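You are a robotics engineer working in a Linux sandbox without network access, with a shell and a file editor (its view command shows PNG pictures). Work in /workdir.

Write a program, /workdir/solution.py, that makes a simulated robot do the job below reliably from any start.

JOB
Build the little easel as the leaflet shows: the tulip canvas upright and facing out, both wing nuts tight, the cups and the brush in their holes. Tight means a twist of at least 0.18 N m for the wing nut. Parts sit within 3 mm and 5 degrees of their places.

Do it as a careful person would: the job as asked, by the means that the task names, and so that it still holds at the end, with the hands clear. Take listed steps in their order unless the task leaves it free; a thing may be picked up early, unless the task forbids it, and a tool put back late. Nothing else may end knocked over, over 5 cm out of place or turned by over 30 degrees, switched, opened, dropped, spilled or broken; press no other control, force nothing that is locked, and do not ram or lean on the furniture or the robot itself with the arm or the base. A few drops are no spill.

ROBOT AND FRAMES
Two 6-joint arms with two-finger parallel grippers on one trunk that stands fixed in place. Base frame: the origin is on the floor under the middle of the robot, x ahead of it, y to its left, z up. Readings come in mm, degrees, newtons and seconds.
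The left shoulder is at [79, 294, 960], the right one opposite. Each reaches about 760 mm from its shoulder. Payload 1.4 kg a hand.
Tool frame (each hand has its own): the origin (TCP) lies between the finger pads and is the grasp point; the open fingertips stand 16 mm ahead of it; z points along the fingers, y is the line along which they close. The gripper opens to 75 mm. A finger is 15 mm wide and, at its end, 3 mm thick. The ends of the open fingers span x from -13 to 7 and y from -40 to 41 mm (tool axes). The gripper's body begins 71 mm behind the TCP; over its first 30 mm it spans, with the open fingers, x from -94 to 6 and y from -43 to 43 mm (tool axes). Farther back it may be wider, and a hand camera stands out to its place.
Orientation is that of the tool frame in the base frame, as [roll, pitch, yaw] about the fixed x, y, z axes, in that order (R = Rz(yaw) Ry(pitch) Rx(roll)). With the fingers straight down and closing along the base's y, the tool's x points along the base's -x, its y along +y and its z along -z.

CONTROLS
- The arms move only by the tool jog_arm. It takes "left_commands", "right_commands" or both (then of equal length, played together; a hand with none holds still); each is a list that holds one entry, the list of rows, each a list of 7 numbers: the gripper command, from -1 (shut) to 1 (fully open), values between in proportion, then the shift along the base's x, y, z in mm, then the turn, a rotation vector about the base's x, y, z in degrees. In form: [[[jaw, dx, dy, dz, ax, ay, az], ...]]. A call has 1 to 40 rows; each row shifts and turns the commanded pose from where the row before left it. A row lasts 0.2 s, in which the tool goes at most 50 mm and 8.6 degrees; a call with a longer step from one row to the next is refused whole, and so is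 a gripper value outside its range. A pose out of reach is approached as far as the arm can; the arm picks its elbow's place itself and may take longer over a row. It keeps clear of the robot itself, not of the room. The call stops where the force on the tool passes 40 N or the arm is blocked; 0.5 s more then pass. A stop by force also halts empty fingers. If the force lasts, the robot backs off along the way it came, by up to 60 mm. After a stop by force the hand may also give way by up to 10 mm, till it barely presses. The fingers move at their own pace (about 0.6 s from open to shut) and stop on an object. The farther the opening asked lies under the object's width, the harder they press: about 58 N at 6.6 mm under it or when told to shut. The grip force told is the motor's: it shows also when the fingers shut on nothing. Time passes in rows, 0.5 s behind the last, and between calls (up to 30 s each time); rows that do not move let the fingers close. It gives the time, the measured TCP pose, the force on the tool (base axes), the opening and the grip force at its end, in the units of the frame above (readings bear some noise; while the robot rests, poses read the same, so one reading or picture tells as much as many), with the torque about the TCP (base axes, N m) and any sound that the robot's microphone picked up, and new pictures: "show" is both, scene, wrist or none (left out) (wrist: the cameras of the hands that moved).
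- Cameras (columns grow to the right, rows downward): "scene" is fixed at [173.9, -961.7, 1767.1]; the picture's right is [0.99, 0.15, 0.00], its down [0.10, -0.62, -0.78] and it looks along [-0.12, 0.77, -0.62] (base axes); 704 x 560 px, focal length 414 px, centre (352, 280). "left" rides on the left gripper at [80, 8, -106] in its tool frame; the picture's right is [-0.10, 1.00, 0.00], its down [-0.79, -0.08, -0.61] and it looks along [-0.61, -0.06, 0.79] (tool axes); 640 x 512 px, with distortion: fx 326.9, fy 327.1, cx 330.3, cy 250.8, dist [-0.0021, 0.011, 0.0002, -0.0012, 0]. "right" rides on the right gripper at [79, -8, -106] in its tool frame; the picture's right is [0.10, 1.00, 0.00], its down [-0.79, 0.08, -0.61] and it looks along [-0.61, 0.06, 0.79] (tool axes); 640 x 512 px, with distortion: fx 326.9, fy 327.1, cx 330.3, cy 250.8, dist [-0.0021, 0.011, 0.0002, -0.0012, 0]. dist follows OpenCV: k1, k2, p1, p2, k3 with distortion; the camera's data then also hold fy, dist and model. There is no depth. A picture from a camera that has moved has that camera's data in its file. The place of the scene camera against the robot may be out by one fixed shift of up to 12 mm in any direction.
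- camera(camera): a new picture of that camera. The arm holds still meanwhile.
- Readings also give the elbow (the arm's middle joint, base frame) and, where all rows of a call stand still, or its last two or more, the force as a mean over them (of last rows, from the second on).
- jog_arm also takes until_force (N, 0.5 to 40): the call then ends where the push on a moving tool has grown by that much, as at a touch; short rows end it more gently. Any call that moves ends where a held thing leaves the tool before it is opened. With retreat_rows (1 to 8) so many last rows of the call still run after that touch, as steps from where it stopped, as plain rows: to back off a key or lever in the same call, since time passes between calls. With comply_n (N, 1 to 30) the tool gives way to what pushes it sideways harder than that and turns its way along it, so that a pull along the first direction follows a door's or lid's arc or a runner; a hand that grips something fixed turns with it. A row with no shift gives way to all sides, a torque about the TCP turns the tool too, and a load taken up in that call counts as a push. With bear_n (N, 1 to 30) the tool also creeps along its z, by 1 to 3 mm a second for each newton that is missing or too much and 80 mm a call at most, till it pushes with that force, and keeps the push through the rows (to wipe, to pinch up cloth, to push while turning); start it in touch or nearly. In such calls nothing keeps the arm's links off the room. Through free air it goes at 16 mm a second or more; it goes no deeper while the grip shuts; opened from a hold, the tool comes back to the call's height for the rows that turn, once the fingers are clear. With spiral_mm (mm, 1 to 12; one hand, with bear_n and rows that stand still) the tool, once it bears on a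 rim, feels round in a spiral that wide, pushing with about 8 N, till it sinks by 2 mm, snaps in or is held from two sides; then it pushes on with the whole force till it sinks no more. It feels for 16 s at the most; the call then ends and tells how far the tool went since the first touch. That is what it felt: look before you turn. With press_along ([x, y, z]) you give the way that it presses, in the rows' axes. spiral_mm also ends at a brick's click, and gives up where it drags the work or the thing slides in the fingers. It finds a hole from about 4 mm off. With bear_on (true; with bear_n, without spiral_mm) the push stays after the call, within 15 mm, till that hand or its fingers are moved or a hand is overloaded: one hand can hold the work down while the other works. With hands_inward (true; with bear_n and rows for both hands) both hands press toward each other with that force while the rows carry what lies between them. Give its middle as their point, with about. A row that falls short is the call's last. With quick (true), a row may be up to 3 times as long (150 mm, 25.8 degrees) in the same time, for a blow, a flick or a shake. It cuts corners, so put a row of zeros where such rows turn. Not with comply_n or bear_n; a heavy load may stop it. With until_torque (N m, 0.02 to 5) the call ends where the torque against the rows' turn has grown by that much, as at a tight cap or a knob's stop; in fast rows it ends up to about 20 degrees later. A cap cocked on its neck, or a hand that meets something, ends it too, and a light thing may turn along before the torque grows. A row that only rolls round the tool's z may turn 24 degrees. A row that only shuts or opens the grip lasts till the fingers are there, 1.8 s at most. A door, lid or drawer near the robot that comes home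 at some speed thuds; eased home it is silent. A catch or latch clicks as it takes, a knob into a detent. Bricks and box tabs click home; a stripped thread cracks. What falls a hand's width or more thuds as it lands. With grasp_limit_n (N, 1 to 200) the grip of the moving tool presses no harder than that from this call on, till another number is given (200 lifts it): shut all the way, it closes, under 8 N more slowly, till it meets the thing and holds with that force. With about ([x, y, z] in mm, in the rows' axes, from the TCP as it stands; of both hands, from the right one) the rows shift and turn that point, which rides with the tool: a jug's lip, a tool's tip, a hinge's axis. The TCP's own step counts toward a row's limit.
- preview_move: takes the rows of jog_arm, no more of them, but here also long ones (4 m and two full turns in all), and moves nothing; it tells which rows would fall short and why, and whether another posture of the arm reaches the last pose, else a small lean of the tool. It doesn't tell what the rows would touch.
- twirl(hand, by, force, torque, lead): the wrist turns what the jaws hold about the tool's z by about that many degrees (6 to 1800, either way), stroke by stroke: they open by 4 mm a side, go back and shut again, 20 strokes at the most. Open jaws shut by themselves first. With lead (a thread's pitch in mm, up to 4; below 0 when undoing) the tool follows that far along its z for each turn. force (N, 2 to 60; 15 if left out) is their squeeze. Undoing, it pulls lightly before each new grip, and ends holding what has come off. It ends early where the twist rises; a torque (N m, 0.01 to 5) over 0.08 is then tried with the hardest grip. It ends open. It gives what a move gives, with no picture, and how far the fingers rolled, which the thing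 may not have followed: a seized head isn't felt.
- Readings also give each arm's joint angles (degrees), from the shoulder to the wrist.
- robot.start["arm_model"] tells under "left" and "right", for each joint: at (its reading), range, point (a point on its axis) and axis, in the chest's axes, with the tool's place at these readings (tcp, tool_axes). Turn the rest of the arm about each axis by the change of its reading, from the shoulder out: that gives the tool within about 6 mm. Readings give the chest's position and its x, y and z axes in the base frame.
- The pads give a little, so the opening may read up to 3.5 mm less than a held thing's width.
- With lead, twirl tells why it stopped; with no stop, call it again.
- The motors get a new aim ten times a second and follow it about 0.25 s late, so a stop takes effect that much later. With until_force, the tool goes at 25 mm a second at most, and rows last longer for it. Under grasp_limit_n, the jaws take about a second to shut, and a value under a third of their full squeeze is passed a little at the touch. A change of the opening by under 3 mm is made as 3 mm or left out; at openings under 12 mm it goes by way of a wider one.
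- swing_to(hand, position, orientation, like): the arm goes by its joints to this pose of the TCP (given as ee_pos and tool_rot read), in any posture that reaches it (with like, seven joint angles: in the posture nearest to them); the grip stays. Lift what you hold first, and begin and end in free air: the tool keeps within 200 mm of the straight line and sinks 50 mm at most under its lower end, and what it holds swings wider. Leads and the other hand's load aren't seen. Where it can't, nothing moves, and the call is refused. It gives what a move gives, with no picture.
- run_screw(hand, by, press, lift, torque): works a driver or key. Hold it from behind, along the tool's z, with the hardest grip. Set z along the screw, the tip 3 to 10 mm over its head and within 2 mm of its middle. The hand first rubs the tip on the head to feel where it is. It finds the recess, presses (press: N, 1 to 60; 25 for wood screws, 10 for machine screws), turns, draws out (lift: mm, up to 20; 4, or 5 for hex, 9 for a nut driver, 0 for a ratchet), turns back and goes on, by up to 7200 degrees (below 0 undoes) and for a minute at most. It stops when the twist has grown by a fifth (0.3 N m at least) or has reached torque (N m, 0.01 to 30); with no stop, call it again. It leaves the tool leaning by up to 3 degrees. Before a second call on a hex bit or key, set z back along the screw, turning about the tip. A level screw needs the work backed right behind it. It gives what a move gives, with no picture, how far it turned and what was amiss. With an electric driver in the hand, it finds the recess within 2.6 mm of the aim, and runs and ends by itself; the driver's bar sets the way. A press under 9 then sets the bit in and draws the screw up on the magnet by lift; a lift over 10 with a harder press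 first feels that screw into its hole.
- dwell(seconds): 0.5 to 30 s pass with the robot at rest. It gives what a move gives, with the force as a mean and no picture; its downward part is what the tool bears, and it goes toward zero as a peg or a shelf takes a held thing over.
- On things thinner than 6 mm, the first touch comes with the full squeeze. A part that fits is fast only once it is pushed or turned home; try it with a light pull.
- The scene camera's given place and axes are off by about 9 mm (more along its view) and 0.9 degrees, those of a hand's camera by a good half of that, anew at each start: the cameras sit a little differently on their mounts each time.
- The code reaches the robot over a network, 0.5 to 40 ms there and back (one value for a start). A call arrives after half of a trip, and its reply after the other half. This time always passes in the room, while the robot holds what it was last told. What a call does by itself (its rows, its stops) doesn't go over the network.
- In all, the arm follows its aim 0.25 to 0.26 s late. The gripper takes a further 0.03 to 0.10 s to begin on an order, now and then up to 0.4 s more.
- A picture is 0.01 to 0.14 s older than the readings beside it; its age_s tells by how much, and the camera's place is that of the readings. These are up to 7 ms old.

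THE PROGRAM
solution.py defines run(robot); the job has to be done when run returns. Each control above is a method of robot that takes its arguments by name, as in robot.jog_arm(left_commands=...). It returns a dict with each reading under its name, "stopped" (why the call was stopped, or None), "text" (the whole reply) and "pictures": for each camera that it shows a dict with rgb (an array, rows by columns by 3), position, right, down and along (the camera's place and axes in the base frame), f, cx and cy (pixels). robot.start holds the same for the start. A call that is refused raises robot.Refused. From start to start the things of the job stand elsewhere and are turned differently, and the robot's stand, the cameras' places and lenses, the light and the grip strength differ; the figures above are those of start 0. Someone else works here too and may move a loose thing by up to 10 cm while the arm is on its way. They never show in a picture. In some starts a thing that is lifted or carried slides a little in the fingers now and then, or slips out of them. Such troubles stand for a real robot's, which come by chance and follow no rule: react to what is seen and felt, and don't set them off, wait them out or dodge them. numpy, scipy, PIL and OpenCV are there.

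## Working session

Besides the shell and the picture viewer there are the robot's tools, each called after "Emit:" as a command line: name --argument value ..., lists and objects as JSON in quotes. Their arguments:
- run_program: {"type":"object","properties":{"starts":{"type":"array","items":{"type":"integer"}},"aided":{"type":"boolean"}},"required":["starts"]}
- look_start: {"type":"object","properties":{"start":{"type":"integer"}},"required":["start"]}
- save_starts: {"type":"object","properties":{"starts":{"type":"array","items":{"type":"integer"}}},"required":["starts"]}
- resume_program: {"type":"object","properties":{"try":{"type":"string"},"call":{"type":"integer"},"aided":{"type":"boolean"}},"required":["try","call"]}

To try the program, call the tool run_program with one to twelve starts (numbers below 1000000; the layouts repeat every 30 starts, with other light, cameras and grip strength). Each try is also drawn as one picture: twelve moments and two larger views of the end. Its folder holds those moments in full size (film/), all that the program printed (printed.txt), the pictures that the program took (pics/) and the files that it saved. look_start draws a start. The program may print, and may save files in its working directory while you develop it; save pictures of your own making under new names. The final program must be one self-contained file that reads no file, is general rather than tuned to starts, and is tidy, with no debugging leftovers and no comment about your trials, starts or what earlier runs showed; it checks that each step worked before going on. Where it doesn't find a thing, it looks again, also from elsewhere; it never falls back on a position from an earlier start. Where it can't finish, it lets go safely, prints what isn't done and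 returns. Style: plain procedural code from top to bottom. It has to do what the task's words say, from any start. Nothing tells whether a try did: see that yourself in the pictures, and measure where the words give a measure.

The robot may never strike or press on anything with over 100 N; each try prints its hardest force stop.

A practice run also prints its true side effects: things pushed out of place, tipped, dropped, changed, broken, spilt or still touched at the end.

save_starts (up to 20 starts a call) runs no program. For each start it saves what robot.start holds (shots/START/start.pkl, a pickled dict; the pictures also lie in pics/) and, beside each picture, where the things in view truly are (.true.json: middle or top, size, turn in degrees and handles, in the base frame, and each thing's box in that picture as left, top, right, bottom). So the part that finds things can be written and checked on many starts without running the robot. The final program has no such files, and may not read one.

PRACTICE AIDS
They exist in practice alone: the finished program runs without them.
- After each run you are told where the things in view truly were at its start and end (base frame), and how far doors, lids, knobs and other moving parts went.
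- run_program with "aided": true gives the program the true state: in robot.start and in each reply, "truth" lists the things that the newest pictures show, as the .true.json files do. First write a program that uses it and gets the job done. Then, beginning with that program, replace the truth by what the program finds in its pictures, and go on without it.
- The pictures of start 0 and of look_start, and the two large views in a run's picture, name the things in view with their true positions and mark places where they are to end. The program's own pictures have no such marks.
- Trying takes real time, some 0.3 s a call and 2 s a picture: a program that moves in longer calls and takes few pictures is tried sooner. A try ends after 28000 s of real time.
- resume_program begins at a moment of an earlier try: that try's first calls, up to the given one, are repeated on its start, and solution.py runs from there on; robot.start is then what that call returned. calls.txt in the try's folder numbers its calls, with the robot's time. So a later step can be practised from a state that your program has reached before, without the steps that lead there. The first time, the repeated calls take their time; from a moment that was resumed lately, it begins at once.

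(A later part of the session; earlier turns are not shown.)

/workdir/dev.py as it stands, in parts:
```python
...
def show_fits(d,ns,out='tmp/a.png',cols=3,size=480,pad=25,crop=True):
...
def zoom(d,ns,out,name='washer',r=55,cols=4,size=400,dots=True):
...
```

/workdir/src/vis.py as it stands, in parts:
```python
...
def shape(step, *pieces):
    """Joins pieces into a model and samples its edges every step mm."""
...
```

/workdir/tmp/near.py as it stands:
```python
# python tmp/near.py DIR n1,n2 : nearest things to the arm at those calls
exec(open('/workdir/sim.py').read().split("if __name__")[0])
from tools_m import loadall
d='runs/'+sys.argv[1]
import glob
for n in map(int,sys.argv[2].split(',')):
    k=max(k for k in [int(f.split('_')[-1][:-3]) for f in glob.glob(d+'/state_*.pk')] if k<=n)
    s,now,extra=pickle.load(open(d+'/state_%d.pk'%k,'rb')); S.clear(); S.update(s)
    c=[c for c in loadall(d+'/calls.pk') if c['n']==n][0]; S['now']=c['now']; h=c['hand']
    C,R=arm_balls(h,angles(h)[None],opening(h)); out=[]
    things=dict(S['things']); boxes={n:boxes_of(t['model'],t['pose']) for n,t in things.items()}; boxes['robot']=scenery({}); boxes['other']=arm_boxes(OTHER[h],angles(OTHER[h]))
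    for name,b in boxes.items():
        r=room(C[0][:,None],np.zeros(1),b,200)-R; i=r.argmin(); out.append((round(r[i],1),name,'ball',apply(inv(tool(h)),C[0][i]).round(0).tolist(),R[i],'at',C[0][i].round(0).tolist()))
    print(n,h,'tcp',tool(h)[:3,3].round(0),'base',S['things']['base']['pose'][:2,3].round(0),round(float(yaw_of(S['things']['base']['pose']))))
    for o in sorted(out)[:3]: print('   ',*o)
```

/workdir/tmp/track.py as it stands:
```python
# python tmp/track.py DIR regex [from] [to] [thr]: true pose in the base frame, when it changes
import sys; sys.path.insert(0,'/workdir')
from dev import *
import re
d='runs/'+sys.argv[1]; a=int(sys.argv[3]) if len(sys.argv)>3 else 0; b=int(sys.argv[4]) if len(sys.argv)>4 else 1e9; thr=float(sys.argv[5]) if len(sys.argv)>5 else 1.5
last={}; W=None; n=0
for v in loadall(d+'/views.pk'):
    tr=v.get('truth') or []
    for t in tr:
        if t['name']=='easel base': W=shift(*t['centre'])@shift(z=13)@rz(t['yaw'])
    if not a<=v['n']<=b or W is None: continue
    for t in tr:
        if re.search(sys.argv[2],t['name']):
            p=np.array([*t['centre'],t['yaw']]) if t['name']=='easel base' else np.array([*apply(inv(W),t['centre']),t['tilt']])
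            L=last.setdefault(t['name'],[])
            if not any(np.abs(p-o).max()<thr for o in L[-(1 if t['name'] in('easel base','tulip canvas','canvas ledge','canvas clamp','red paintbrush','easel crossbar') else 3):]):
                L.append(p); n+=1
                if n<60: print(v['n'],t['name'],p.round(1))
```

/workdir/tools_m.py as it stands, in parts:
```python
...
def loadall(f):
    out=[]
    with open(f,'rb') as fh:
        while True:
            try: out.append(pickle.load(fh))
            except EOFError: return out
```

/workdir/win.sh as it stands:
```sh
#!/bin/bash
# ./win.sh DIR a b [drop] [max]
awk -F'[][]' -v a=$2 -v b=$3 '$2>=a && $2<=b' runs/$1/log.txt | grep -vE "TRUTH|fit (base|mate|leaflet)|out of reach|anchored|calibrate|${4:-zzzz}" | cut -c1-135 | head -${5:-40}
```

```bash
cd /workdir; cat tmp/w1.py; export OMP_NUM_THREADS=1; python tmp/w1.py 2>&1 | tail -30
```

```text
exec(open('/workdir/dev.py').read())
import re
for d in sorted(glob.glob('runs/04[35]_*')):
    if not os.path.exists(d+'/fits.pk'): continue
    fs=loadall(d+'/fits.pk'); vs={v['n']:v for v in loadall(d+'/views.pk')}
    L=open(d+'/log.txt').read().split('\n')
    for i,l in enumerate(L):
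        if 'gripped washer' in l:
            n=int(l[1:l.index(']')]); j=next((k for k in range(i+1,len(L)) if '===' in L[k] or 'TROUBLE' in L[k]),len(L)-1); m=int(L[j][1:L[j].index(']')]) if L[j] else 1e9
            h=[f for f in fs if n<f['n']<=m and f['name'].startswith('held washer')]; w=[len(f['uv']) for f in fs if n<f['n']<=m and f['name'].startswith('washer')]
            ent=sum('entered' in x for x in L[i:j])
            s=''
            if h:
                v=vs[h[0]['n']]; X=v['mount']@h[0]['C']; s='%s pitch %.0f sup %.2f'%(apply(X,(0,0,1)).round(1),np.degrees(np.arctan2(-X[0,2],-X[2,2])),h[0]['support'])
            print(d[5:8],d[14:],n,l.split()[4],l[l.rindex('['):],s,'watch',w[:2],'tries',ent,L[j][L[j].index(']')+1:][:40] if 'TROUBLE' in L[j] else '')
043 107 653 18.5 [-0.37  0.51  0.71] [-0.9 -0.2 13.7] pitch 30 sup 0.92 watch [69, 71] tries 1 
043 107 684 18.8 [-0.77 -0.8  -0.61] [-3.7 -0.1 11.6] pitch -8 sup 0.89 watch [36, 36] tries 1 
043 118 462 18.3 [-0.6   0.66  0.43] [-0.9  0.1 13.7] pitch 38 sup 0.82 watch [26, 25] tries 1 
043 118 492 17.7 [0.51 0.13 1.94] [ 0.7  0.1 14.1] pitch 38 sup 0.84 watch [25, 21] tries 2 
043 119 609 18.3 [ 0.62 -0.07  0.19] [ 0.9  0.1 12.8] pitch 38 sup 0.90 watch [39, 36] tries 2 
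043 119 653 17.4 [0.11 1.28 0.28] [ 0.8  0.1 12.9] pitch 38 sup 0.88 watch [32, 31] tries 2 
043 91 470 18.5 [ 1.03 -0.43  0.86] [ 1.8  0.2 13.4] pitch 38 sup 0.76 watch [29, 30] tries 1 
043 91 501 18.5 [-1.2  -0.21 -1.21] [-1.4  0.2 13.1] pitch 38 sup 0.75 watch [41, 51] tries 1 
043 98 553 18.7 [-0.73  0.39  0.59] [-0.8 -0.1 14.6] pitch 30 sup 0.98 watch [70, 73] tries 1 
043 98 582 17.3 [-0.5  -0.21  1.24] [-0.7 -0.  14.1] pitch 38 sup 0.96 watch [70, 75] tries 1 
045 120 484 17.4 [0.01 0.22 0.55] [-0.4 -0.  13.7] pitch 38 sup 0.93 watch [58, 68] tries 2 
045 120 523 17.4 [-1.   -0.72 -1.33] [-1.8 -0.2 13.5] pitch 38 sup 0.91 watch [51, 59] tries 2 
045 124 466 17.5 [ 0.12 -0.6   0.72] [ 0.4 -0.2 14. ] pitch 38 sup 0.97 watch [28, 33] tries 1 
045 124 496 17.5 [ 0.43  0.15 -0.25] [ 0.6 -0.1 13.7] pitch 38 sup 0.82 watch [43, 49] tries 1 
045 129 464 18.7 [ 0.17  0.32 -0.61] [-0.1 -0.2 13.1] pitch 38 sup 0.86 watch [46, 44] tries 1 
045 129 494 17.4 [-0.03  0.66 -0.05] [ 0.3 -0.2 13.5] pitch 38 sup 0.79 watch [44, 50] tries 1 
045 133 542 18.8 [-1.5  -0.51 -0.51] [-1.1 -0.1 14.4] pitch 38 sup 0.88 watch [48, 52] tries 0  TROUBLE the washer 2 slipped out of the
045 133 573 17.4 [-0.8   0.35 -0.19] [-0.6 -0.1 13.7] pitch 38 sup 0.86 watch [18, 21] tries 6 
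045 133 646 0.0 [3.07 0.56 4.19]  watch [] tries 0  TROUBLE the fingers missed the washer 2
045 138 530 18.8 [ 0.61 -0.36  1.68] [ 1.2  0.1 14.2] pitch 38 sup 0.81 watch [48, 49] tries 2 
045 138 568 17.5 [ 0.99 -0.06  0.43] [ 0.7  0.1 13.2] pitch 39 sup 0.89 watch [37, 38] tries 2 
045 141 480 18.5 [-0.31 -0.07 -0.22] [-0.1 -0.1 13.4] pitch 38 sup 0.84 watch [41, 42] tries 1 
045 141 511 17.5 [ 0.68  0.59 -0.38] [ 0.2 -0.1 12.3] pitch 38 sup 0.72 watch [41, 42] tries 1 
045 142 561 18.7 [ 0.28  0.22 -0.17] [ 0.4  0.  13. ] pitch 38 sup 0.93 watch [43, 46] tries 1 
045 142 592 17.4 [-0.71  0.5  -1.59] [-1.2  0.1 12.3] pitch 38 sup 0.94 watch [43, 45] tries 1 
045 147 516 17.5 [ 0.85  1.28 -0.07] [-0.4 -0.  12.3] pitch 38 sup 0.96 watch [15, 21] tries 2 
045 147 556 18.2 [ 0.09 -0.54 -0.58] [-0.6 -0.  12.1] pitch 38 sup 1.00 watch [17, 14] tries 12  TROUBLE the washer 1 did not go in 
045 147 678 17.5 [ 0.39 -0.34 -5.33]  watch [] tries 0 
045 147 695 17.1 [-1.16 -2.27 -0.3 ]  watch [] tries 0  TROUBLE the washer 1 slipped out of the
045 147 708 17.1 [-1.57 -2.12 -0.58] [ 2.8  0.  17.2] pitch 20 sup 0.87 watch [66, 55] tries 1 
```

```bash
cd /workdir; ./win.sh 045_start147 556 625 "locate|sites|leans|settle" 50;  ./win.sh 045_start133 573 600 "locate|sites|leans|settle" 22
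```

```text
[556] gripped washer 1 18.2 57.5 [ 0.09 -0.54 -0.58]
[557] lifted [ -1.82   2.07 -10.11   0.55   0.57  -0.11]
[559] watch 29 [0.78 0.89] [ 344.13   97.16 1066.1 ]
[561]   fit held washer 1 n 57 sup 1.0 [-0.72 -0.   -0.52  0.01 -0.12 -0.01]
[561]   fit washer 1 n 18 sup 0.77 [-3.55  0.08  1.12  0.04 -0.16 -0.09]
[561] line_up [-1.23 -0.77 -0.14  0.3  -0.21  0.33 -0.73 -0.    1.18 -0.02  0.01 -0.  ] [0.53 0.59 0.44 0.53 0.69 0.48]
[565]   fit held washer 1 n 57 sup 0.99 [-0.71 -0.   -0.54  0.01 -0.16 -0.01]
[565]   fit washer 1 n 14 sup 1.0 [-3.56  0.07  1.26 -0.08 -0.18 -0.  ]
[565] line_up [-1.98 -0.42  0.25  0.25 -0.26  0.25 -0.73  0.01  1.19 -0.01 -0.05 -0.  ] [0.5  0.54 0.36 0.52 0.7  0.48]
[569] entered? 0 1.31 [3.35 0.82 3.66]
[573]   fit held washer 1 n 57 sup 0.93 [-0.79 -0.02 -0.47  0.02  0.11 -0.02]
[573]   fit washer 1 n 14 sup 1.0 [-3.54  0.06  1.28 -0.08 -0.17  0.  ]
[573] line_up [-2.98 -0.63 -0.15  0.38 -0.2   0.19 -0.66 -0.01  1.18 -0.02  0.19  0.  ] [0.5  0.53 0.35 0.53 0.7  0.48]
[575] entered? 1 1.01 [-0.02 -2.22  3.37]
[579]   fit held washer 1 n 57 sup 0.99 [-0.85 -0.01 -0.43  0.01  0.28 -0.01]
[579]   fit washer 1 n 24 sup 0.83 [ 0.52 -0.1  -0.21  0.04  0.03 -0.02]
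[579] line_up [-0.29 -0.66 -1.24 -0.01  0.16 -0.17  0.51 -0.01  0.8  -0.02  0.26  0.  ] [0.44 0.52 0.31 0.51 0.69 0.47]
[583] entered? 2 -0.56 [ 1.56 -0.02  1.8 ]
[588]   fit held washer 1 n 57 sup 1.0 [-0.84  0.   -0.43  0.02  0.21 -0.02]
[588]   fit washer 1 n 27 sup 0.7 [ 1.04 -0.13 -0.41  0.05  0.07 -0.03]
[588] line_up [-0.69 -1.08 -1.39  0.52  0.1  -0.13  0.65 -0.01  0.75 -0.03  0.18  0.  ] [0.46 0.52 0.32 0.52 0.69 0.48]
[591] entered? 3 -0.81 [2.15 0.07 1.56]
[595]   fit held washer 1 n 57 sup 0.98 [-0.68 -0.02 -0.54  0.01 -0.16 -0.01]
[595]   fit washer 1 n 14 sup 0.93 [-3.21  0.05  1.17 -0.07 -0.16  0.02]
[595] line_up [-3.7  -0.17  0.03  0.42 -0.21  0.25 -0.63 -0.01  1.13 -0.01 -0.06  0.  ] [0.52 0.54 0.38 0.54 0.7  0.49]
[599] entered? 4 1.13 [ 2.79 -0.28  3.49]
[603]   fit held washer 1 n 57 sup 0.91 [-0.67 -0.03 -0.56  0.01 -0.18 -0.01]
[603]   fit washer 1 n 24 sup 0.67 [-0.04  0.04  0.07 -0.02 -0.01  0.02]
[603] line_up [-1.45 -0.85 -1.3   0.45  0.13 -0.12  0.19 -0.03  0.85 -0.02 -0.17  0.  ] [0.45 0.52 0.32 0.52 0.69 0.47]
[606] entered? 5 -4.14 [-1.47  0.08 -1.77]
[609]   fit held washer 1 n 52 sup 0.92 [-0.68 -0.01 -0.55  0.02 -0.23 -0.01]
[609]   fit washer 1 n 16 sup 0.85 [-4.   -0.08  1.32 -0.08 -0.18 -0.03]
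[609] line_up [-3.26 -1.1  -0.38 -0.11 -0.22 -0.12 -0.87 -0.01  1.22 -0.02 -0.1  -0.  ] [0.5  0.53 0.35 0.53 0.7  0.5 ]
[609] home? True [-1.65  2.38  8.17] 1.0
[613]   fit held washer 1 n 57 sup 0.97 [-0.68 -0.02 -0.55  0.02 -0.16 -0.01]
[613]   fit washer 1 n 15 sup 0.79 [-3.93 -0.02  1.35 -0.08 -0.2  -0.02]
[613] line_up [-3.54 -0.41 -0.16  0.28 -0.15  0.04 -0.87 -0.02  1.22 -0.02 -0.03  0.  ] [0.53 0.54 0.36 0.52 0.7  0.48]
[617] entered? 6 1.03 [ 2.7  -0.92  3.38]
[621]   fit held washer 1 n 57 sup 0.99 [-0.68 -0.02 -0.56  0.01 -0.16 -0.01]
[621]   fit washer 1 n 18 sup 0.83 [-3.33 -0.13  1.   -0.   -0.1  -0.11]
[621] line_up [-3.51 -0.81 -0.78  0.22 -0.05  0.06 -0.75 -0.03  1.17 -0.01 -0.02  0.  ] [0.48 0.54 0.34 0.52 0.69 0.48]
[625] entered? 7 0.28 [ 3.73 -0.49  2.64]
[573] gripped washer 1 17.4 51.8 [-0.8   0.35 -0.19]
[574] lifted [-2.1   0.81 -4.26  0.26  0.67  0.03]
[576] watch 29 [0.77 0.95] [ 351.67   52.09 1065.22]
[578]   fit held washer 1 n 55 sup 0.86 [ 0.07  0.   -0.01 -0.01 -0.18  0.01]
[578]   fit washer 1 n 18 sup 0.78 [-4.1  -0.24  1.79  0.1  -0.21  0.09]
[578] line_up [-3.74 -1.93  0.73 -0.43  0.05  0.21 -1.16 -0.01  0.34  0.01 -0.09 -0.  ] [0.5  0.62 0.45 0.54 0.71 0.5 ]
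[582]   fit held washer 1 n 55 sup 0.89 [ 0.07  0.02  0.06 -0.03  0.04  0.02]
[582]   fit washer 1 n 22 sup 0.64 [-2.67 -0.16  0.94  0.05 -0.06  0.09]
[582] line_up [-3.21 -0.7   0.82 -0.16  0.11  0.27 -0.81  0.02  0.17  0.04  0.11  0.  ] [0.47 0.56 0.34 0.53 0.7  0.51]
[585] entered? 0 0.76 [2.7  2.19 3.89]
[590]   fit held washer 1 n 55 sup 0.88 [ 0.05 -0.02  0.19  0.01  0.31 -0.  ]
[590]   fit washer 1 n 23 sup 0.61 [-3.18 -0.2   1.1   0.07 -0.07  0.1 ]
[590] line_up [-3.31 -0.72  0.33 -0.25  0.1   0.17 -0.9  -0.03  0.12 -0.01  0.38 -0.  ] [0.47 0.55 0.33 0.53 0.69 0.51]
[593] entered? 1 0.23 [2.24 1.66 3.36]
[597]   fit held washer 1 n 55 sup 0.86 [ 0.03  0.01  0.   -0.02 -0.08  0.02]
[597]   fit washer 1 n 16 sup 0.81 [-3.44 -0.21  1.26  0.07 -0.11  0.09]
[597] line_up [-4.16 -1.22  0.83 -0.14  0.15  0.29 -1.04  0.    0.32  0.03  0.01 -0.  ] [0.47 0.56 0.34 0.53 0.7  0.51]
```

```bash
cd /workdir; export OMP_NUM_THREADS=1; python -c "
from dev import *
import numpy as np, cv2
zoom('runs/045_start147',[561,562,565,566],'tmp/a1.png','washer',60,4,320)
zoom('runs/045_start133',[578,579,582,583,584],'tmp/a2.png','washer',60,4,320)
zoom('runs/045_start133',range(546,556),'tmp/a3.png','washer',60,4,320)
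ims=[cv2.imread('tmp/a%d.png'%k)[:320] for k in (1,2,3)]; w=max(i.shape[1] for i in ims)
cv2.imwrite('tmp/a.png',np.vstack([np.pad(i,((0,0),(0,w-i.shape[1]),(0,0))) for i in ims]))"
```

```text
(no output)
```

View /workdir/tmp/a.png

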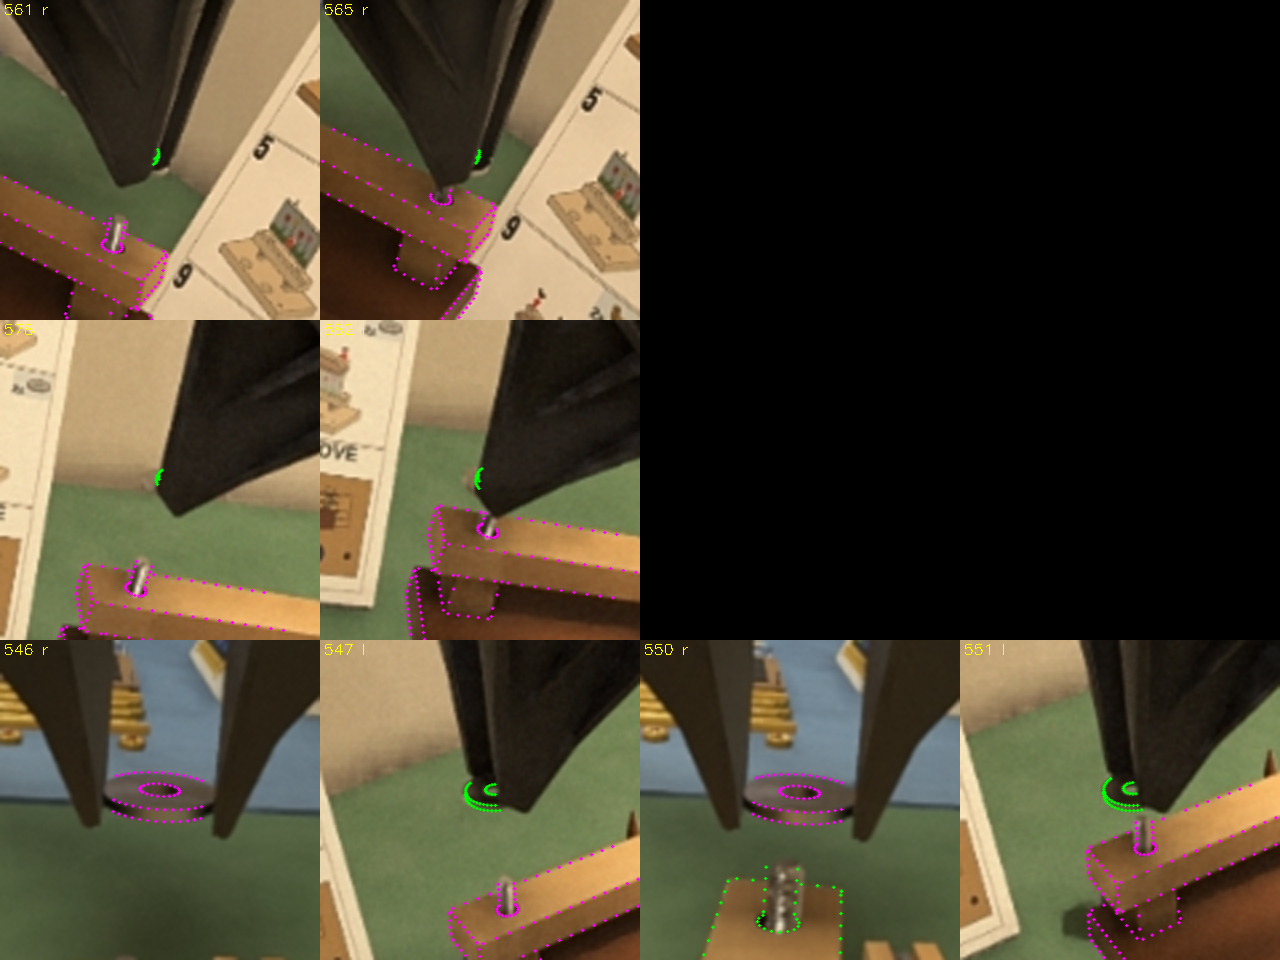

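```bash
cd /workdir; for d in runs/039* runs/04*; do [ -f $d/log.txt ] && grep -H -E "slipped out|slid in the hand" $d/log.txt | sed 's/runs.//; s/.log.txt//' | cut -c1-120 | head -5; done; ls -d runs/039* runs/04* | wc -l
```

```text
039_start0:[293] slid in the hand 0.58 0.75 [ 0.72 -0.29  0.78  0.03  1.12 -0.11]
039_start12:[301] slid in the hand 0.71 0.87 [ 1.9  -0.87 -4.22  0.42  1.73 -0.83]
039_start21:[53] TROUBLE the base slipped out of the fingers
039_start21:[481] slid in the hand 0.35 0.71 [-2.13 -0.22 -0.35 -0.    1.23 -0.02]
039_start8:[135] TROUBLE the base slipped out of the fingers
039_start8:[229] slid in the hand 0.69 0.86 [-2.03  0.08  6.1  -0.21 -1.6  -0.13]
040_start0:[130] TROUBLE the upright 1 slipped out of the fingers
040_start0:[270] slid in the hand 0.37 0.93 [ 1.82 -0.01 -3.18  0.01  5.   -0.02]
040_start15:[958] slid in the hand 0.38 0.74 [-2.41 -0.65  0.22  1.28  7.99  1.75]
040_start15:[967] slid in the hand 0.48 0.71 [-1.26  0.8   1.05  0.51 12.97  0.26]
040_start15:[1032] slid in the hand 0.54 0.75 [-1.16  0.02 -2.58 -0.91  7.64 -1.04]
040_start15:[1557] slid in the hand 0.65 0.81 [-0.46 -0.62 -0.52  0.21 12.01  0.43]
040_start15:[1575] slid in the hand 0.68 0.85 [-2.2  -0.03  1.65  1.71  0.62  1.  ]
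040_start18:[285] slid in the hand 0.5 1.0 [-0.68  0.01 -1.64 -0.01  6.3   0.01]
040_start5:[128] slid in the hand 0.44 0.82 [ 5.6   0.11  1.92  0.03 -0.98 -0.24]
040_start5:[546] slid in the hand 0.34 0.78 [-6.26 -0.16  0.47  0.27 -0.04  0.09]
043_start116:[254] slid in the hand 0.39 0.79 [ 5.43 -0.12  3.54  0.02  7.88 -0.  ]
043_start118:[992] slid in the hand 0.46 0.85 [-0.17 -0.35 -3.8   0.36 -1.51 -0.37]
043_start95:[240] slid in the hand 0.48 0.89 [ 1.66  0.05 -3.77  0.02  4.55  0.01]
043_start98:[317] slid in the hand 0.39 1.0 [-0.95  0.09 -1.7  -0.04  6.01  0.12]
043_start98:[1418] slid in the hand 0.49 0.84 [ 0.54 -0.02 -1.34  0.28 -6.15 -0.21]
043_start98:[1473] slid in the hand 0.65 0.82 [-0.11 -0.01 -0.58 -0.39 -5.01  0.31]
043_start98:[1554] slid in the hand 0.54 0.74 [ 2.26  0.15  0.34  0.15 -7.82 -0.08]
045_start120:[144] slid in the hand 0.4 0.73 [5.6  0.07 1.79 0.12 1.36 0.14]
045_start120:[306] TROUBLE the ledge slipped out of the fingers 
045_start120:[413] slid in the hand 0.42 0.87 [ 0.12  0.09 -0.7  -0.39  3.11  0.2 ]
045_start120:[954] TROUBLE the cup 2 slipped out of the fingers 
045_start129:[195] TROUBLE the clamp slipped out of the fingers 
045_start133:[556] TROUBLE the washer 2 slipped out of the fingers 
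045_start141:[55] TROUBLE the base slipped out of the fingers 
045_start144:[117] TROUBLE the base slipped out of the fingers 
045_start147:[697] TROUBLE the washer 1 slipped out of the fingers 
39
```

```bash
cd /workdir; grep -h -E "aside|placed canvas" runs/04[35]*/log.txt | grep -v "fit placed" | awk '{printf "%s ", $0; if ($2=="placed") print ""}' | sed 's/  */ /g' | cut -c1-230 | tail -22; n=$(grep -n "placed canvas" runs/045_start138/log.txt | head -1 | cut -d[ -f2 | cut -d] -f1); export OMP_NUM_THREADS=1; python tmp/track.py 045_start138 "tulip" $((n-25)) 2000 0.6
```

```text
[352] aside -0.37 0.66 [357] placed canvas left 0.71 72 0.61 [ 0.42 -0.39 0.12] 0.57 
[579] aside -0.49 0.94 [584] placed canvas left 0.86 79 0.93 [ 0.03 0.78 -2.33] 1.56 
[384] aside -0.4 1.51 [389] placed canvas left 0.48 114 0.88 [ 1.19 -1.64 1.07] 2.27 
[489] aside -1.02 3.03 [494] aside 1.06 1.23 [498] aside 2.24 2.27 [503] aside -3.06 2.04 [508] aside 1.11 0.85 [513] aside 0.88 1.78 [518] placed canvas left 0.68 130 0.98 [ 2.22 -2.17 1.84] 3.58 
[519] placed canvas right 0.65 149 0.76 [-0.52 -0. 1.01] 1.14 
[392] aside -0.7 1.1 [397] placed canvas left 0.72 96 0.94 [ 0.46 1.67 -0.21] 1.7 
[446] aside -2.0 2.01 [451] aside 0.29 2.46 [456] placed canvas left 0.78 109 0.81 [ 0.02 0.61 -0.98] 0.77 
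[371] aside -0.38 1.18 [376] placed canvas left 0.85 101 0.86 [0.49 0.69 0.34] 0.91 
[374] aside -1.75 2.15 [379] aside 1.74 2.2 [384] aside 1.51 2.4 [389] aside -0.68 2.67 [394] placed canvas left 0.74 116 1.0 [ 0.53 -1.31 -0.29] 1.34 
[383] aside -1.94 0.23 [388] aside 0.51 0.48 [393] placed canvas left 0.69 133 0.84 [1.51 0.35 0.47] 1.58 
[431] aside 1.53 0.85 [436] aside 0.38 0.74 [441] placed canvas left 0.77 103 0.95 [ 0.6 -0.97 1.12] 1.51 
[453] aside -0.68 0.75 [458] placed canvas left 0.81 110 0.93 [ 0.16 0.66 -0.43] 0.68 
[399] aside 0.46 0.88 [404] placed canvas left 0.81 57 0.87 [ 0.45 0.58 -0.07] 0.7 
[460] aside -0.96 1.77 [465] placed canvas left 0.79 111 0.9 [ 0.27 0.53 -0.48] 0.56 
[406] aside 3.78 0.68 [411] aside -3.0 2.25 [416] aside -2.1 2.15 [420] aside -0.89 2.98 [425] placed canvas left 0.77 99 0.84 [ 0.55 0.31 -0.32] 0.46 
439 tulip canvas [  1.3  -5.9 130.    1. ]
443 tulip canvas [ -0.8  16.  104.    0. ]
452 tulip canvas [-3.9 16.8 88.   0. ]
489 tulip canvas [-3.8 14.8 88.   1. ]
628 tulip canvas [-3.8 15.8 88.   1. ]
642 tulip canvas [-3.8 14.8 88.   1. ]
685 tulip canvas [-2.8 14.9 88.   1. ]
690 tulip canvas [-3.8 14.8 88.   1. ]
706 tulip canvas [-2.8 14.9 88.   1. ]
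738 tulip canvas [-2.8 14.9 87.   1. ]
774 tulip canvas [-2.8 15.9 88.   1. ]
794 tulip canvas [-3.8 15.8 88.   1. ]
817 tulip canvas [-2.8 15.9 87.   1. ]
875 tulip canvas [-2.8 14.9 87.   1. ]
902 tulip canvas [-2.8 15.9 87.   1. ]
913 tulip canvas [-2.8 14.9 87.   1. ]
955 tulip canvas [-2.8 15.9 87.   1. ]
```

```bash
cd /workdir; export OMP_NUM_THREADS=1; ./win.sh 045_start138 436 460 "settle|leans" 30; python -c "
from dev import *
show_fits('runs/045_start138',[443,444,452,453,458],'tmp/a.png',3,430,15)"
```

```text
[438] watch 25 [0.81 0.97] [ 369.79 -210.09  920.26]
[440]   fit held canvas n 49 sup 0.99 [ 0.64  0.   -0.04  0.08 -0.86  0.01]
[440]   fit canvas n 150 sup 0.75 [-4.49  1.37 -0.36  0.2   0.77  0.05]
[440] line_up [ 1.55 -0.63 -1.45  0.44  0.49  0.1   0.16  0.06 -0.47  0.04 -0.59 -0.06] [0.75 0.35 0.42 0.3  0.27 0.2 ]
[444]   fit held canvas n 49 sup 0.96 [ 0.72  0.03 -0.15  0.04 -0.84  0.02]
[444]   fit canvas n 163 sup 0.91 [-0.91  3.87 -1.66  0.63  1.12  0.77]
[444] line_up [ 2.55 -2.63  0.13 -0.56  0.71 -0.63  1.4   1.21 -0.69  0.68 -0.74  0.33] [0.85 0.34 0.44 0.3  0.28 0.2 ]
[448] entered? 0 -8.21 [-1.61  4.36 -5.75]
[453]   fit held canvas n 49 sup 0.95 [ 0.7   0.03 -0.13  0.02 -0.85  0.04]
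[453]   fit canvas n 121 sup 0.81 [ 4.    1.44 -1.36  0.09  0.5   0.48]
[453] line_up [ 0.83 -2.43 -0.8  -0.47  0.4  -1.21  2.02  0.75 -0.86  0.38 -0.88  0.21] [0.83 0.38 0.67 0.31 0.33 0.22]
[453] aside -0.68 0.75
[458]   fit placed canvas n 110 sup 0.93 [ 0.16  0.66 -0.43 -0.14 -0.3  -0.08]
[458] placed canvas left 0.81 110 0.93 [ 0.16  0.66 -0.43] 0.68
[458] === FIT clamp left 3.31
```

View /workdir/tmp/a.png

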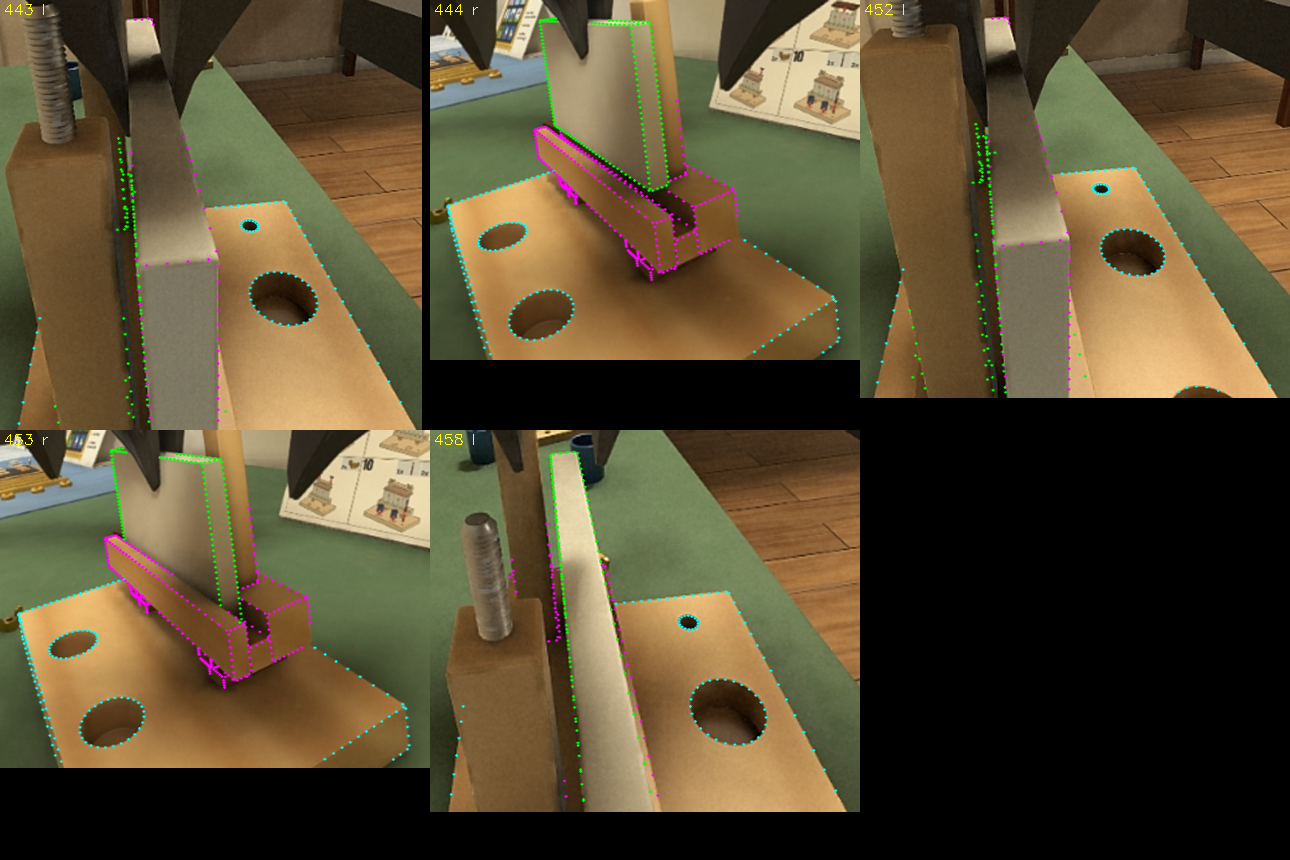

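```bash
cd /workdir; ./win.sh 045_start142 1040 1085 "locate|sites" 32; echo ...; ./win.sh 045_start142 1150 1215 "locate|sites|settle" 22;  echo; ./win.sh 045_start129 868 882 "locate" 12; echo; ./win.sh 045_start147 422 437 "locate" 14
```

```text
[1040] pushed 5 0.69 [-0.82  0.41  0.69] [-0.11  0.2   0.13] [-1.2, 0.4, 5.2]
[1041] eased 1.62 [-0.56  1.52  1.62]
[1046]   fit placed cup 2 n 117 sup 0.88 [-0.49  0.78 -0.1  -0.24 -0.32 90.  ]
[1046] placed cup 2 right 0.99 117 0.88 [-0.49  0.78 -0.1 ] 0.67
[1046] === FIT brush right 1.14
[1049]   fit brush n 52 sup 0.94 [ 3.18  1.1   0.19 -0.02  0.01 -0.01]
[1052]   settle [ 1.38 -0.08  4.66] [-0.04 -0.82  0.39]
[1053]   settle [-0.07  0.49  1.06]
[1054] gripped brush 8.6 60.0 [0.44 0.69 1.19]
[1055] lifted [-2.4   0.63 -7.22 -0.12  0.76 -0.02]
[1058] watch 36 [0.81 1.  ] [238.05  16.87 881.4 ]
[1060]   fit held brush n 53 sup 0.89 [ 0.75 -0.07 -0.71  0.04  0.38 -0.06]
[1060]   fit brush n 50 sup 1.0 [ 0.1   0.19 -0.5  -0.1  -0.02 -0.04]
[1060] line_up [-0.31 -0.07 -0.49 -0.34  0.22  0.13 -1.14 -0.12 -0.06 -0.06  0.29  0.  ] [0.54 0.41 0.49 0.35 0.55 0.44]
[1060] leans [23.07 15.04 19.86 28.05] [32.57 32.96 19.14 19.51] [0, 1, 2, 3]
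[1062]   settle [0.64 1.8  1.57] [1.2  0.42 0.38]
[1064]   fit held brush n 53 sup 0.84 [ 0.04 -0.1  -1.22  0.02  0.35 -0.03]
[1064]   fit brush n 48 sup 0.88 [-0.54  0.1   0.19  0.    0.05 -0.01]
[1064] line_up [ 0.02  0.56  0.06 -0.3   0.24  0.3  -1.11 -0.12  0.8  -0.03  0.25  0.  ] [0.57 0.38 0.6  0.32 0.56 0.44]
[1065]   settle [-0.28 -0.28 -0.11]
[1066] entered? 0 -2.12 [-0.7  -0.48 -1.58]
[1069]   settle [-2.05 -2.06 -1.49] [-1.12  0.09 -0.34]
[1071]   fit held brush n 53 sup 0.87 [ 1.21 -0.09 -0.09  0.04  0.27 -0.05]
[1071]   fit brush n 51 sup 0.82 [ 0.17  0.88 -0.9  -0.09 -0.19 -0.15]
[1071] line_up [-0.19  0.2  -0.45 -0.42  0.19  0.14 -1.11 -0.1  -1.   -0.03  0.17  0.  ] [0.56 0.38 0.63 0.31 0.55 0.44]
[1073]   settle [-0.05  0.94  0.75] [0.14 0.61 0.69]
[1074] entered? 1 -2.88 [-0.67 -0.64 -2.33]
[1076]   settle [ 0.29 -0.55 -0.69]
[1078]   fit held brush n 53 sup 0.88 [-0.06 -0.11 -1.16  0.07  0.29 -0.09]
[1078]   fit brush n 48 sup 0.9 [-0.65  0.04  0.23  0.01  0.09 -0.  ]
[1078] line_up [-0.4   0.82 -0.28 -0.28  0.3   0.38 -1.02 -0.21  0.83 -0.11  0.23  0.  ] [0.55 0.38 0.57 0.31 0.55 0.44]
[1081]   settle [ 0.34 -1.41 -0.39] [ 0.79  0.65 -0.18] [-1.6  -0.67 -1.11]
...
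[1152] entered? 11 -2.31 [-0.83 -1.01 -1.77]
[1153] TROUBLE the brush did not go in 
[1159] TROUBLE the right hand was held up 
[1166] === FIT brush right 1.5
[1168]   fit brush n 52 sup 0.92 [ 0.15 -0.85  0.74  0.09 -0.04  0.  ]
[1174] gripped brush 8.8 60.1 [-1.06 -0.2  -0.17]
[1175] lifted [-2.06 -2.02 -7.55 -0.31  0.88 -0.23]
[1178] watch 38 [0.86 1.05] [227.26 -19.76 903.52]
[1180]   fit held brush n 53 sup 0.77 [ 1.23 -0.06 -0.26  0.07  0.34 -0.08]
[1180]   fit brush n 47 sup 0.98 [ 0.23  1.02  2.26  0.1  -0.22  0.03]
[1180] line_up [-0.78  0.07  0.8   0.08  0.24  0.16 -1.34 -0.17 -0.22 -0.11  0.12 -0.  ] [0.64 0.33 0.52 0.38 0.62 0.46]
[1180] leans [30.61 35.5  39.45 34.91] [22.63 12.98  9.12  8.81] [0, 1, 2, 3]
[1183]   fit held brush n 50 sup 0.83 [ 0.25 -0.03 -1.1   0.06  0.36 -0.07]
[1183]   fit brush n 46 sup 0.93 [-1.07  0.46  1.32  0.08 -0.    0.03]
[1183] line_up [-1.75 -0.59  0.55 -0.    0.31  0.02 -1.46 -0.1   0.67 -0.07  0.26 -0.  ] [0.7  0.31 0.53 0.37 0.61 0.48]
[1185] entered? 0 -2.88 [ 0.97 -1.63 -1.79]
[1190]   fit held brush n 50 sup 0.81 [ 0.13 -0.06 -1.23  0.04  0.37 -0.05]
[1190]   fit brush n 47 sup 0.91 [-1.09  0.35  0.9   0.05  0.    0.01]
[1190] line_up [-0.88  0.36  0.26 -0.    0.3   0.18 -1.41 -0.1   0.77 -0.05  0.27 -0.  ] [0.65 0.31 0.49 0.36 0.59 0.48]
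[1194] entered? 1 -4.06 [-0.42 -0.81 -2.96]
[1195] home? 3.07 [-0.47 -0.29  3.07]
[1196] pushed 2.5 2.92 [-1.13  0.8   2.92] [ 0.47  0.42 -0.19] [-3.3, 0.1, 3.9]

[869]   fit nut n 229 sup 0.64 [-1.34 -0.1   0.1  -0.19 -0.2   0.91]
[870]   settle [-0.21 -0.45 -0.95]
[872] stroke 91.35 0.66 29.3 0.21
[874]   fit nut n 165 sup 0.55 [ 1.46  0.46 -0.79 -0.05 -0.05 -1.08]
[875]   settle [-0.92  0.43 -1.22]
[876] stroke 89.58 89.89 0.0 -0.1
[878]   fit nut n 169 sup 0.41 [ -3.46  -2.35   1.9    0.3   -0.98 171.2 ]
[879]   settle [17.08  2.33 10.99]
[880] TROUBLE the right hand was held up 
[881] wrench [1.79 1.02] [270 345]

[425] easel moved [ 1.2  -2.98 -0.2 ]
[425]   fit placed canvas n 99 sup 0.84 [ 0.55  0.31 -0.32  1.   -0.44 -0.29]
[425] placed canvas left 0.77 99 0.84 [ 0.55  0.31 -0.32] 0.46
[425] === FIT clamp left 1.73
[428]   fit clamp n 115 sup 1.0 [ 0.56 -2.31  2.54  0.01  0.12  0.07]
[432]   settle [1.51 5.51 3.34] [1.82 5.31 3.45] [1.85 5.13 3.1 ]
[434]   settle [1.87 4.94 8.52] [1.95 4.66 8.09]
[435] TROUBLE the left hand was held up 
[436] === FIT clamp left 2.7
```

```bash
cd /workdir; grep -h -E "gripped base|slid \[|base slipped|missed the base" runs/04[35]*/log.txt | cut -c1-70 | awk '{printf "%s | ", $0; if (NR%2==0) print ""}' | sed 's/  */ /g' | head -60
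```

```text
[53] gripped base 56.6 56.5 [1.15 0.28 0.4 ] | [57] slid [ 1.23 1.43 2.86 -0.12 0.68 -0.74] | 
[84] gripped base 54.8 54.1 [-0.1 0.34 3.62] | [91] slid [ 5.74 -1.75 2.99 0.11 -0.75 -1.27] | 
[126] gripped base 54.5 55.3 [ 0.49 -0.18 3.56] | [133] slid [ 2. -4.77 0.93 -0.45 0.04 -1.26] | 
[158] gripped base 54.8 55.4 [0.86 0.14 3.98] | [165] slid [ 6.46 -1.17 1.77 0.15 -0.89 -0.92] | 
[78] gripped base 56.2 53.5 [ 0.55 -0.08 0.96] | [85] slid [ 6.44 0.04 5.2 0.59 -1.4 -0.82] | 
[120] gripped base 56.4 57.3 [0.22 0.7 0.52] | [127] slid [12.06 3.1 11.89 0.86 -2.5 0.14] | 
[138] gripped base 56.4 58.6 [-0.61 0.76 0.46] | [145] slid [ 2.24 3.6 3.79 0.13 -0.51 1.15] | 
[52] gripped base 54.6 55.7 [0.72 0.08 4.72] | [59] slid [ 4.58 -4.23 2.52 -0.76 -1.27 -0.7 ] | 
[68] gripped base 0.0 38.6 [ 7.87 -2.69 9.44] | [69] TROUBLE the fingers missed the base | 
[82] gripped base 59.6 55.0 [-1.75 0.36 0.41] | [89] slid [10.13 11.73 10.47 1.91 -1.86 1.6 ] | 
[71] gripped base 56.5 54.0 [ 0.33 -0.17 1.33] | [79] slid [ 1.32 -10.17 6.59 -1.33 -0.42 -3.28] | 
[92] gripped base 56.7 57.7 [ 0.56 -0.1 -0.02] | [99] slid [-0.15 -3.63 7.09 -0.17 -0.41 -0.19] | 
[53] gripped base 58.4 52.4 [-0.5 1.18 -0.27] | [60] slid [ 5.69 -8.55 6.77 -1.06 -1.31 -1.62] | 
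[72] gripped base 56.9 53.3 [-0.21 0.53 0.92] | [79] slid [ 3.86 -7.23 3.09 -0.85 -0.61 -1.89] | 
[91] gripped base 58.2 54.0 [-1.06 0.21 -0.62] | [98] slid [ 3.95 -5.9 4.32 -1.22 -0.68 -1.45] | 
[113] gripped base 60.2 50.4 [ 1.47 -0.74 -1.21] | [120] slid [ 2.54 2.47 10.3 0.06 0.39 1.67] | 
[133] gripped base 54.7 50.7 [0.38 0.07 3.82] | [140] slid [ 1.05 7.43 3.76 1.23 -0.48 0.48] | 
[58] gripped base 56.4 57.0 [0.74 0.02 0.73] | [63] slid [-1.74 -0.15 4.63 0.05 0.28 -1.45] | 
[53] gripped base 57.0 53.9 [1.53 0.77 0.14] | [57] slid [3.07 1.93 3.28 0.09 0.06 0.32] | 
[99] gripped base 56.6 53.0 [ 1.08 -0.83 0.35] | [106] slid [ 5.86 4.78 7.04 0.55 -1.28 0.52] | 
[85] gripped base 56.8 51.0 [0.74 0.01 0.13] | [92] slid [10.7 15.9 9.24 1.97 -1.77 2. ] | 
[105] gripped base 56.8 51.2 [0.41 0.31 0.19] | [112] slid [ 0.66 7.03 3.19 0.4 -0.36 1.36] | 
[81] gripped base 54.5 57.2 [ 2.34 -0.03 3.81] | [89] slid [-1.4 -5.3 4.56 -0.6 1.2 -1.19] | 
[100] gripped base 56.1 56.4 [ 0.74 -0.44 0.84] | [107] slid [ 8.16 -9.68 13.7 -1.11 -2.27 -2.18] | 
[120] gripped base 56.4 56.3 [ 1.43 -0.7 0.69] | [127] slid [ 2.24 -2.84 3.41 -0.08 -0.36 -1.11] | 
[53] gripped base 58.1 48.4 [ 1.01 0.06 -1.78] | [55] TROUBLE the base slipped out of the fingers | 
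[69] gripped base 59.8 49.6 [ 0.85 -0.21 -4.2 ] | [77] slid [-0.12 -5.21 12.54 -0.29 0.44 -4.18] | 
[90] gripped base 57.0 49.1 [ 0.71 -0.4 -0.57] | [97] slid [ 6.57 -8.74 9.99 -0.71 -1.87 -2.21] | 
[110] gripped base 57.4 48.3 [ 0.7 -0.19 -0.27] | [117] slid [ 2.51 -3.36 3.23 -0.36 -0.19 -0.73] | 
[116] gripped base 54.4 59.1 [0.91 2.36 3.53] | [121] slid [ 0.62 -2.12 4.15 -0.03 0.82 -0.79] | 
[133] gripped base 56.2 58.5 [ 0.51 -0.28 0.47] | [140] slid [ 8.16 -10.88 11.61 -1.28 -2.4 -2.21] | 
[153] gripped base 56.5 59.3 [ 0.34 0.15 -0.64] | [160] slid [ 3.18 -6. 6.99 -0.87 -1.34 -1.1 ] | 
[115] gripped base 57.7 54.2 [ 0.91 -0.2 -0.16] | [117] TROUBLE the base slipped out of the fingers | 
[129] gripped base 56.4 52.9 [ 0.54 -0.36 0.25] | [136] slid [ 7.57 -8.25 8.32 -1.06 -1.59 -2.37] | 
[149] gripped base 56.2 53.8 [0.5 0.53 0.32] | [156] slid [ 3.23 -3.53 3.7 -0.24 -0.35 -0.99] | 
[76] gripped base 56.7 53.1 [ 0.89 -0.54 0.17] | [83] slid [ 3.56 1.92 4.86 1.16 -0.58 -1.25] | 
[379] gripped base 62.1 50.7 [1.7 0.41 2.88] | [380] TROUBLE the fingers missed the base | 
[394] gripped base 61.2 47.0 [ 1.44 -0.01 3.59] | [395] TROUBLE the fingers missed the base | 
[410] gripped base 61.8 49.0 [1.34 0.38 1.93] | [411] TROUBLE the fingers missed the base | 
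[424] gripped base 60.0 48.9 [1.28 0.19 2.8 ] | [431] slid [-4.53 8.71 4.2 1.1 0.81 1.03] | 
[446] gripped base 56.4 52.2 [ 0.07 -0.38 0.43] | [453] slid [-5.14 4.45 2.17 0.72 1.27 0.15] | 
[68] gripped base 61.2 53.9 [ 1.14 -0.72 1.3 ] | [69] TROUBLE the fingers missed the base | 
[82] gripped base 54.3 57.2 [-0.76 2. 3.62] | [89] slid [-8.48 14.14 8.92 2.28 0.12 1.2 ] | 
[101] gripped base 58.5 55.8 [-0.38 -0.08 -1.02] | [108] slid [-5.31 11.7 4.25 1.69 0.77 3.02] | 
[119] gripped base 56.2 55.6 [-0.35 -1.15 1.17] | [126] slid [ 0.36 3.95 3.92 0.15 -0.06 1.63] | 
```

```bash
cd /workdir; export OMP_NUM_THREADS=1; python tmp/track.py 045_start129 "easel base|nut" 860 900 2; ./win.sh 045_start129 880 900 "locate" 14; python tmp/near.py 045_start147 432,434;  python tmp/track.py 045_start147 "easel base|clamp" 400 450 2; grep '!!' runs/045_start147/log.txt | awk -F'[][]' '$2>=425 && $2<=436' | cut -c1-250 | head -3
```

```text
864 easel base [419. -19. 753. -99.]
864 wing nut [-54.8  32.8 182.    1. ]
864 wing nut [ 55.2  35.1 183.    0. ]
878 wing nut [-55.   27.7 183.    2. ]
878 wing nut [ 53.3  27.7 183.    3. ]
883 wing nut [-55.1  34.8 182.    0. ]
883 wing nut [ 53.1  35.7 182.    0. ]
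[880] TROUBLE the right hand was held up 
[881] wrench [1.79 1.02] [270 345]
[883]   fit nut n 173 sup 0.49 [ 0.88 -1.01 -0.94 -0.33  0.01 23.04]
[885]   settle [ 1.   -0.64  3.28] [ 0.13 -0.47  0.37]
[887] !! right stopped in row 12 (right hand): the torque grew by the amount asked; the commanded pose is now the measured one []
[888] stroke 89.89 4.4 12.1 -0.05
[893]   fit nut n 180 sup 0.75 [ 1.07  0.44  0.39  0.2  -0.28 20.62]
[893] wrench [ inf 2.32] [74.02 74.02]
[896]   fit nut n 211 sup 0.59 [-0.8  -1.97  0.38 -0.03  0.15 -0.29]
[898]   settle [-0.96  0.54 -2.37] [-0.66  0.01 -1.87]
[900] tighten 3.0 29.1 0.15 0.07
432 left tcp [387. 560. 771.] base [402. 224.] -66
    4.5 clamp ball [4.0, -38.0, 14.0] 1.5 at [363.0, 531.0, 756.0]
    100.0 stand ball [-33.0, -42.0, -22.0] 6.0 at [376.0, 512.0, 803.0]
    112.0 robot ball [-87.0, -212.0, -377.0] 48.0 at [207.0, 430.0, 1152.0]
434 left tcp [387. 559. 770.] base [402. 224.] -66
    4.5 clamp ball [4.0, -37.0, 14.0] 1.5 at [363.0, 531.0, 754.0]
    99.0 stand ball [-33.0, -41.0, -22.0] 6.0 at [376.0, 512.0, 801.0]
    112.0 robot ball [-86.0, -211.0, -379.0] 48.0 at [207.0, 429.0, 1152.0]
405 easel base [400. 225. 753. -66.]
405 canvas clamp [-301.7  119.   -20.     0. ]
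438 canvas clamp [-298.9  176.9  -20.     0. ]
```

```bash
cd /workdir; export OMP_NUM_THREADS=1; python -c "
from dev import *
zoom('runs/045_start129',[869,874,878,883],'tmp/a.png','nut',110,4,330)
for c in loadall('runs/045_start129/calls.pk'):
    if 870<=c['n']<=880: h=c['hand']; n=c['now']; print(c['n'],c['rows'],round(c['jaw'],2),n[h+'_ee_pos'],n[h+'_tool_rot'],n[h+'_opening'],n[h+'_force'],c['aims'][-1][:3,3].round(1),(n['stopped'] or '')[:60])
"
```

```text
870 1 0.23 [445.6, -82.4, 959.2] [-176.7, 38.8, -99.0] 45.6 [-2.8, -1.0, -0.7] [448.2 -82.4 961.6] 
871 2 -1.0 [446.3, -82.1, 959.4] [-176.5, 38.7, -98.6] 29.3 [-1.4, -0.3, 0.0] [448.2 -82.4 961.6] 
872 12 -1.0 [437.4, -74.1, 958.6] [-178.7, 38.6, 169.2] 29.3 [-1.7, -1.7, 0.4] [439.3 -74.2 960.6] 
873 16 0.23 [444.9, -81.5, 958.7] [-176.7, 38.7, -100.3] 46.3 [-3.2, -1.3, -2.1] [448.1 -82.4 961.6] 
875 1 0.23 [446.2, -81.0, 958.2] [-176.7, 38.7, -100.3] 46.3 [-0.3, 0.5, -0.2] [449.5 -81.9 960.8] 
876 2 -1.0 [452.5, -76.3, 967.9] [-174.8, 40.6, -99.0] 0.0 [2.1, 0.9, 3.6] [449.5 -81.9 960.8] 
877 16 0.23 [463.0, -79.6, 970.6] [-171.8, 40.9, -97.3] 45.8 [1.7, 0.1, 2.8] [449.5 -82.  960.8] 
879 1 0.23 [463.0, -79.6, 970.6] [-171.8, 40.9, -97.3] 45.8 [1.7, 0.4, 2.3] [449.5 -82.  960.8] 
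```

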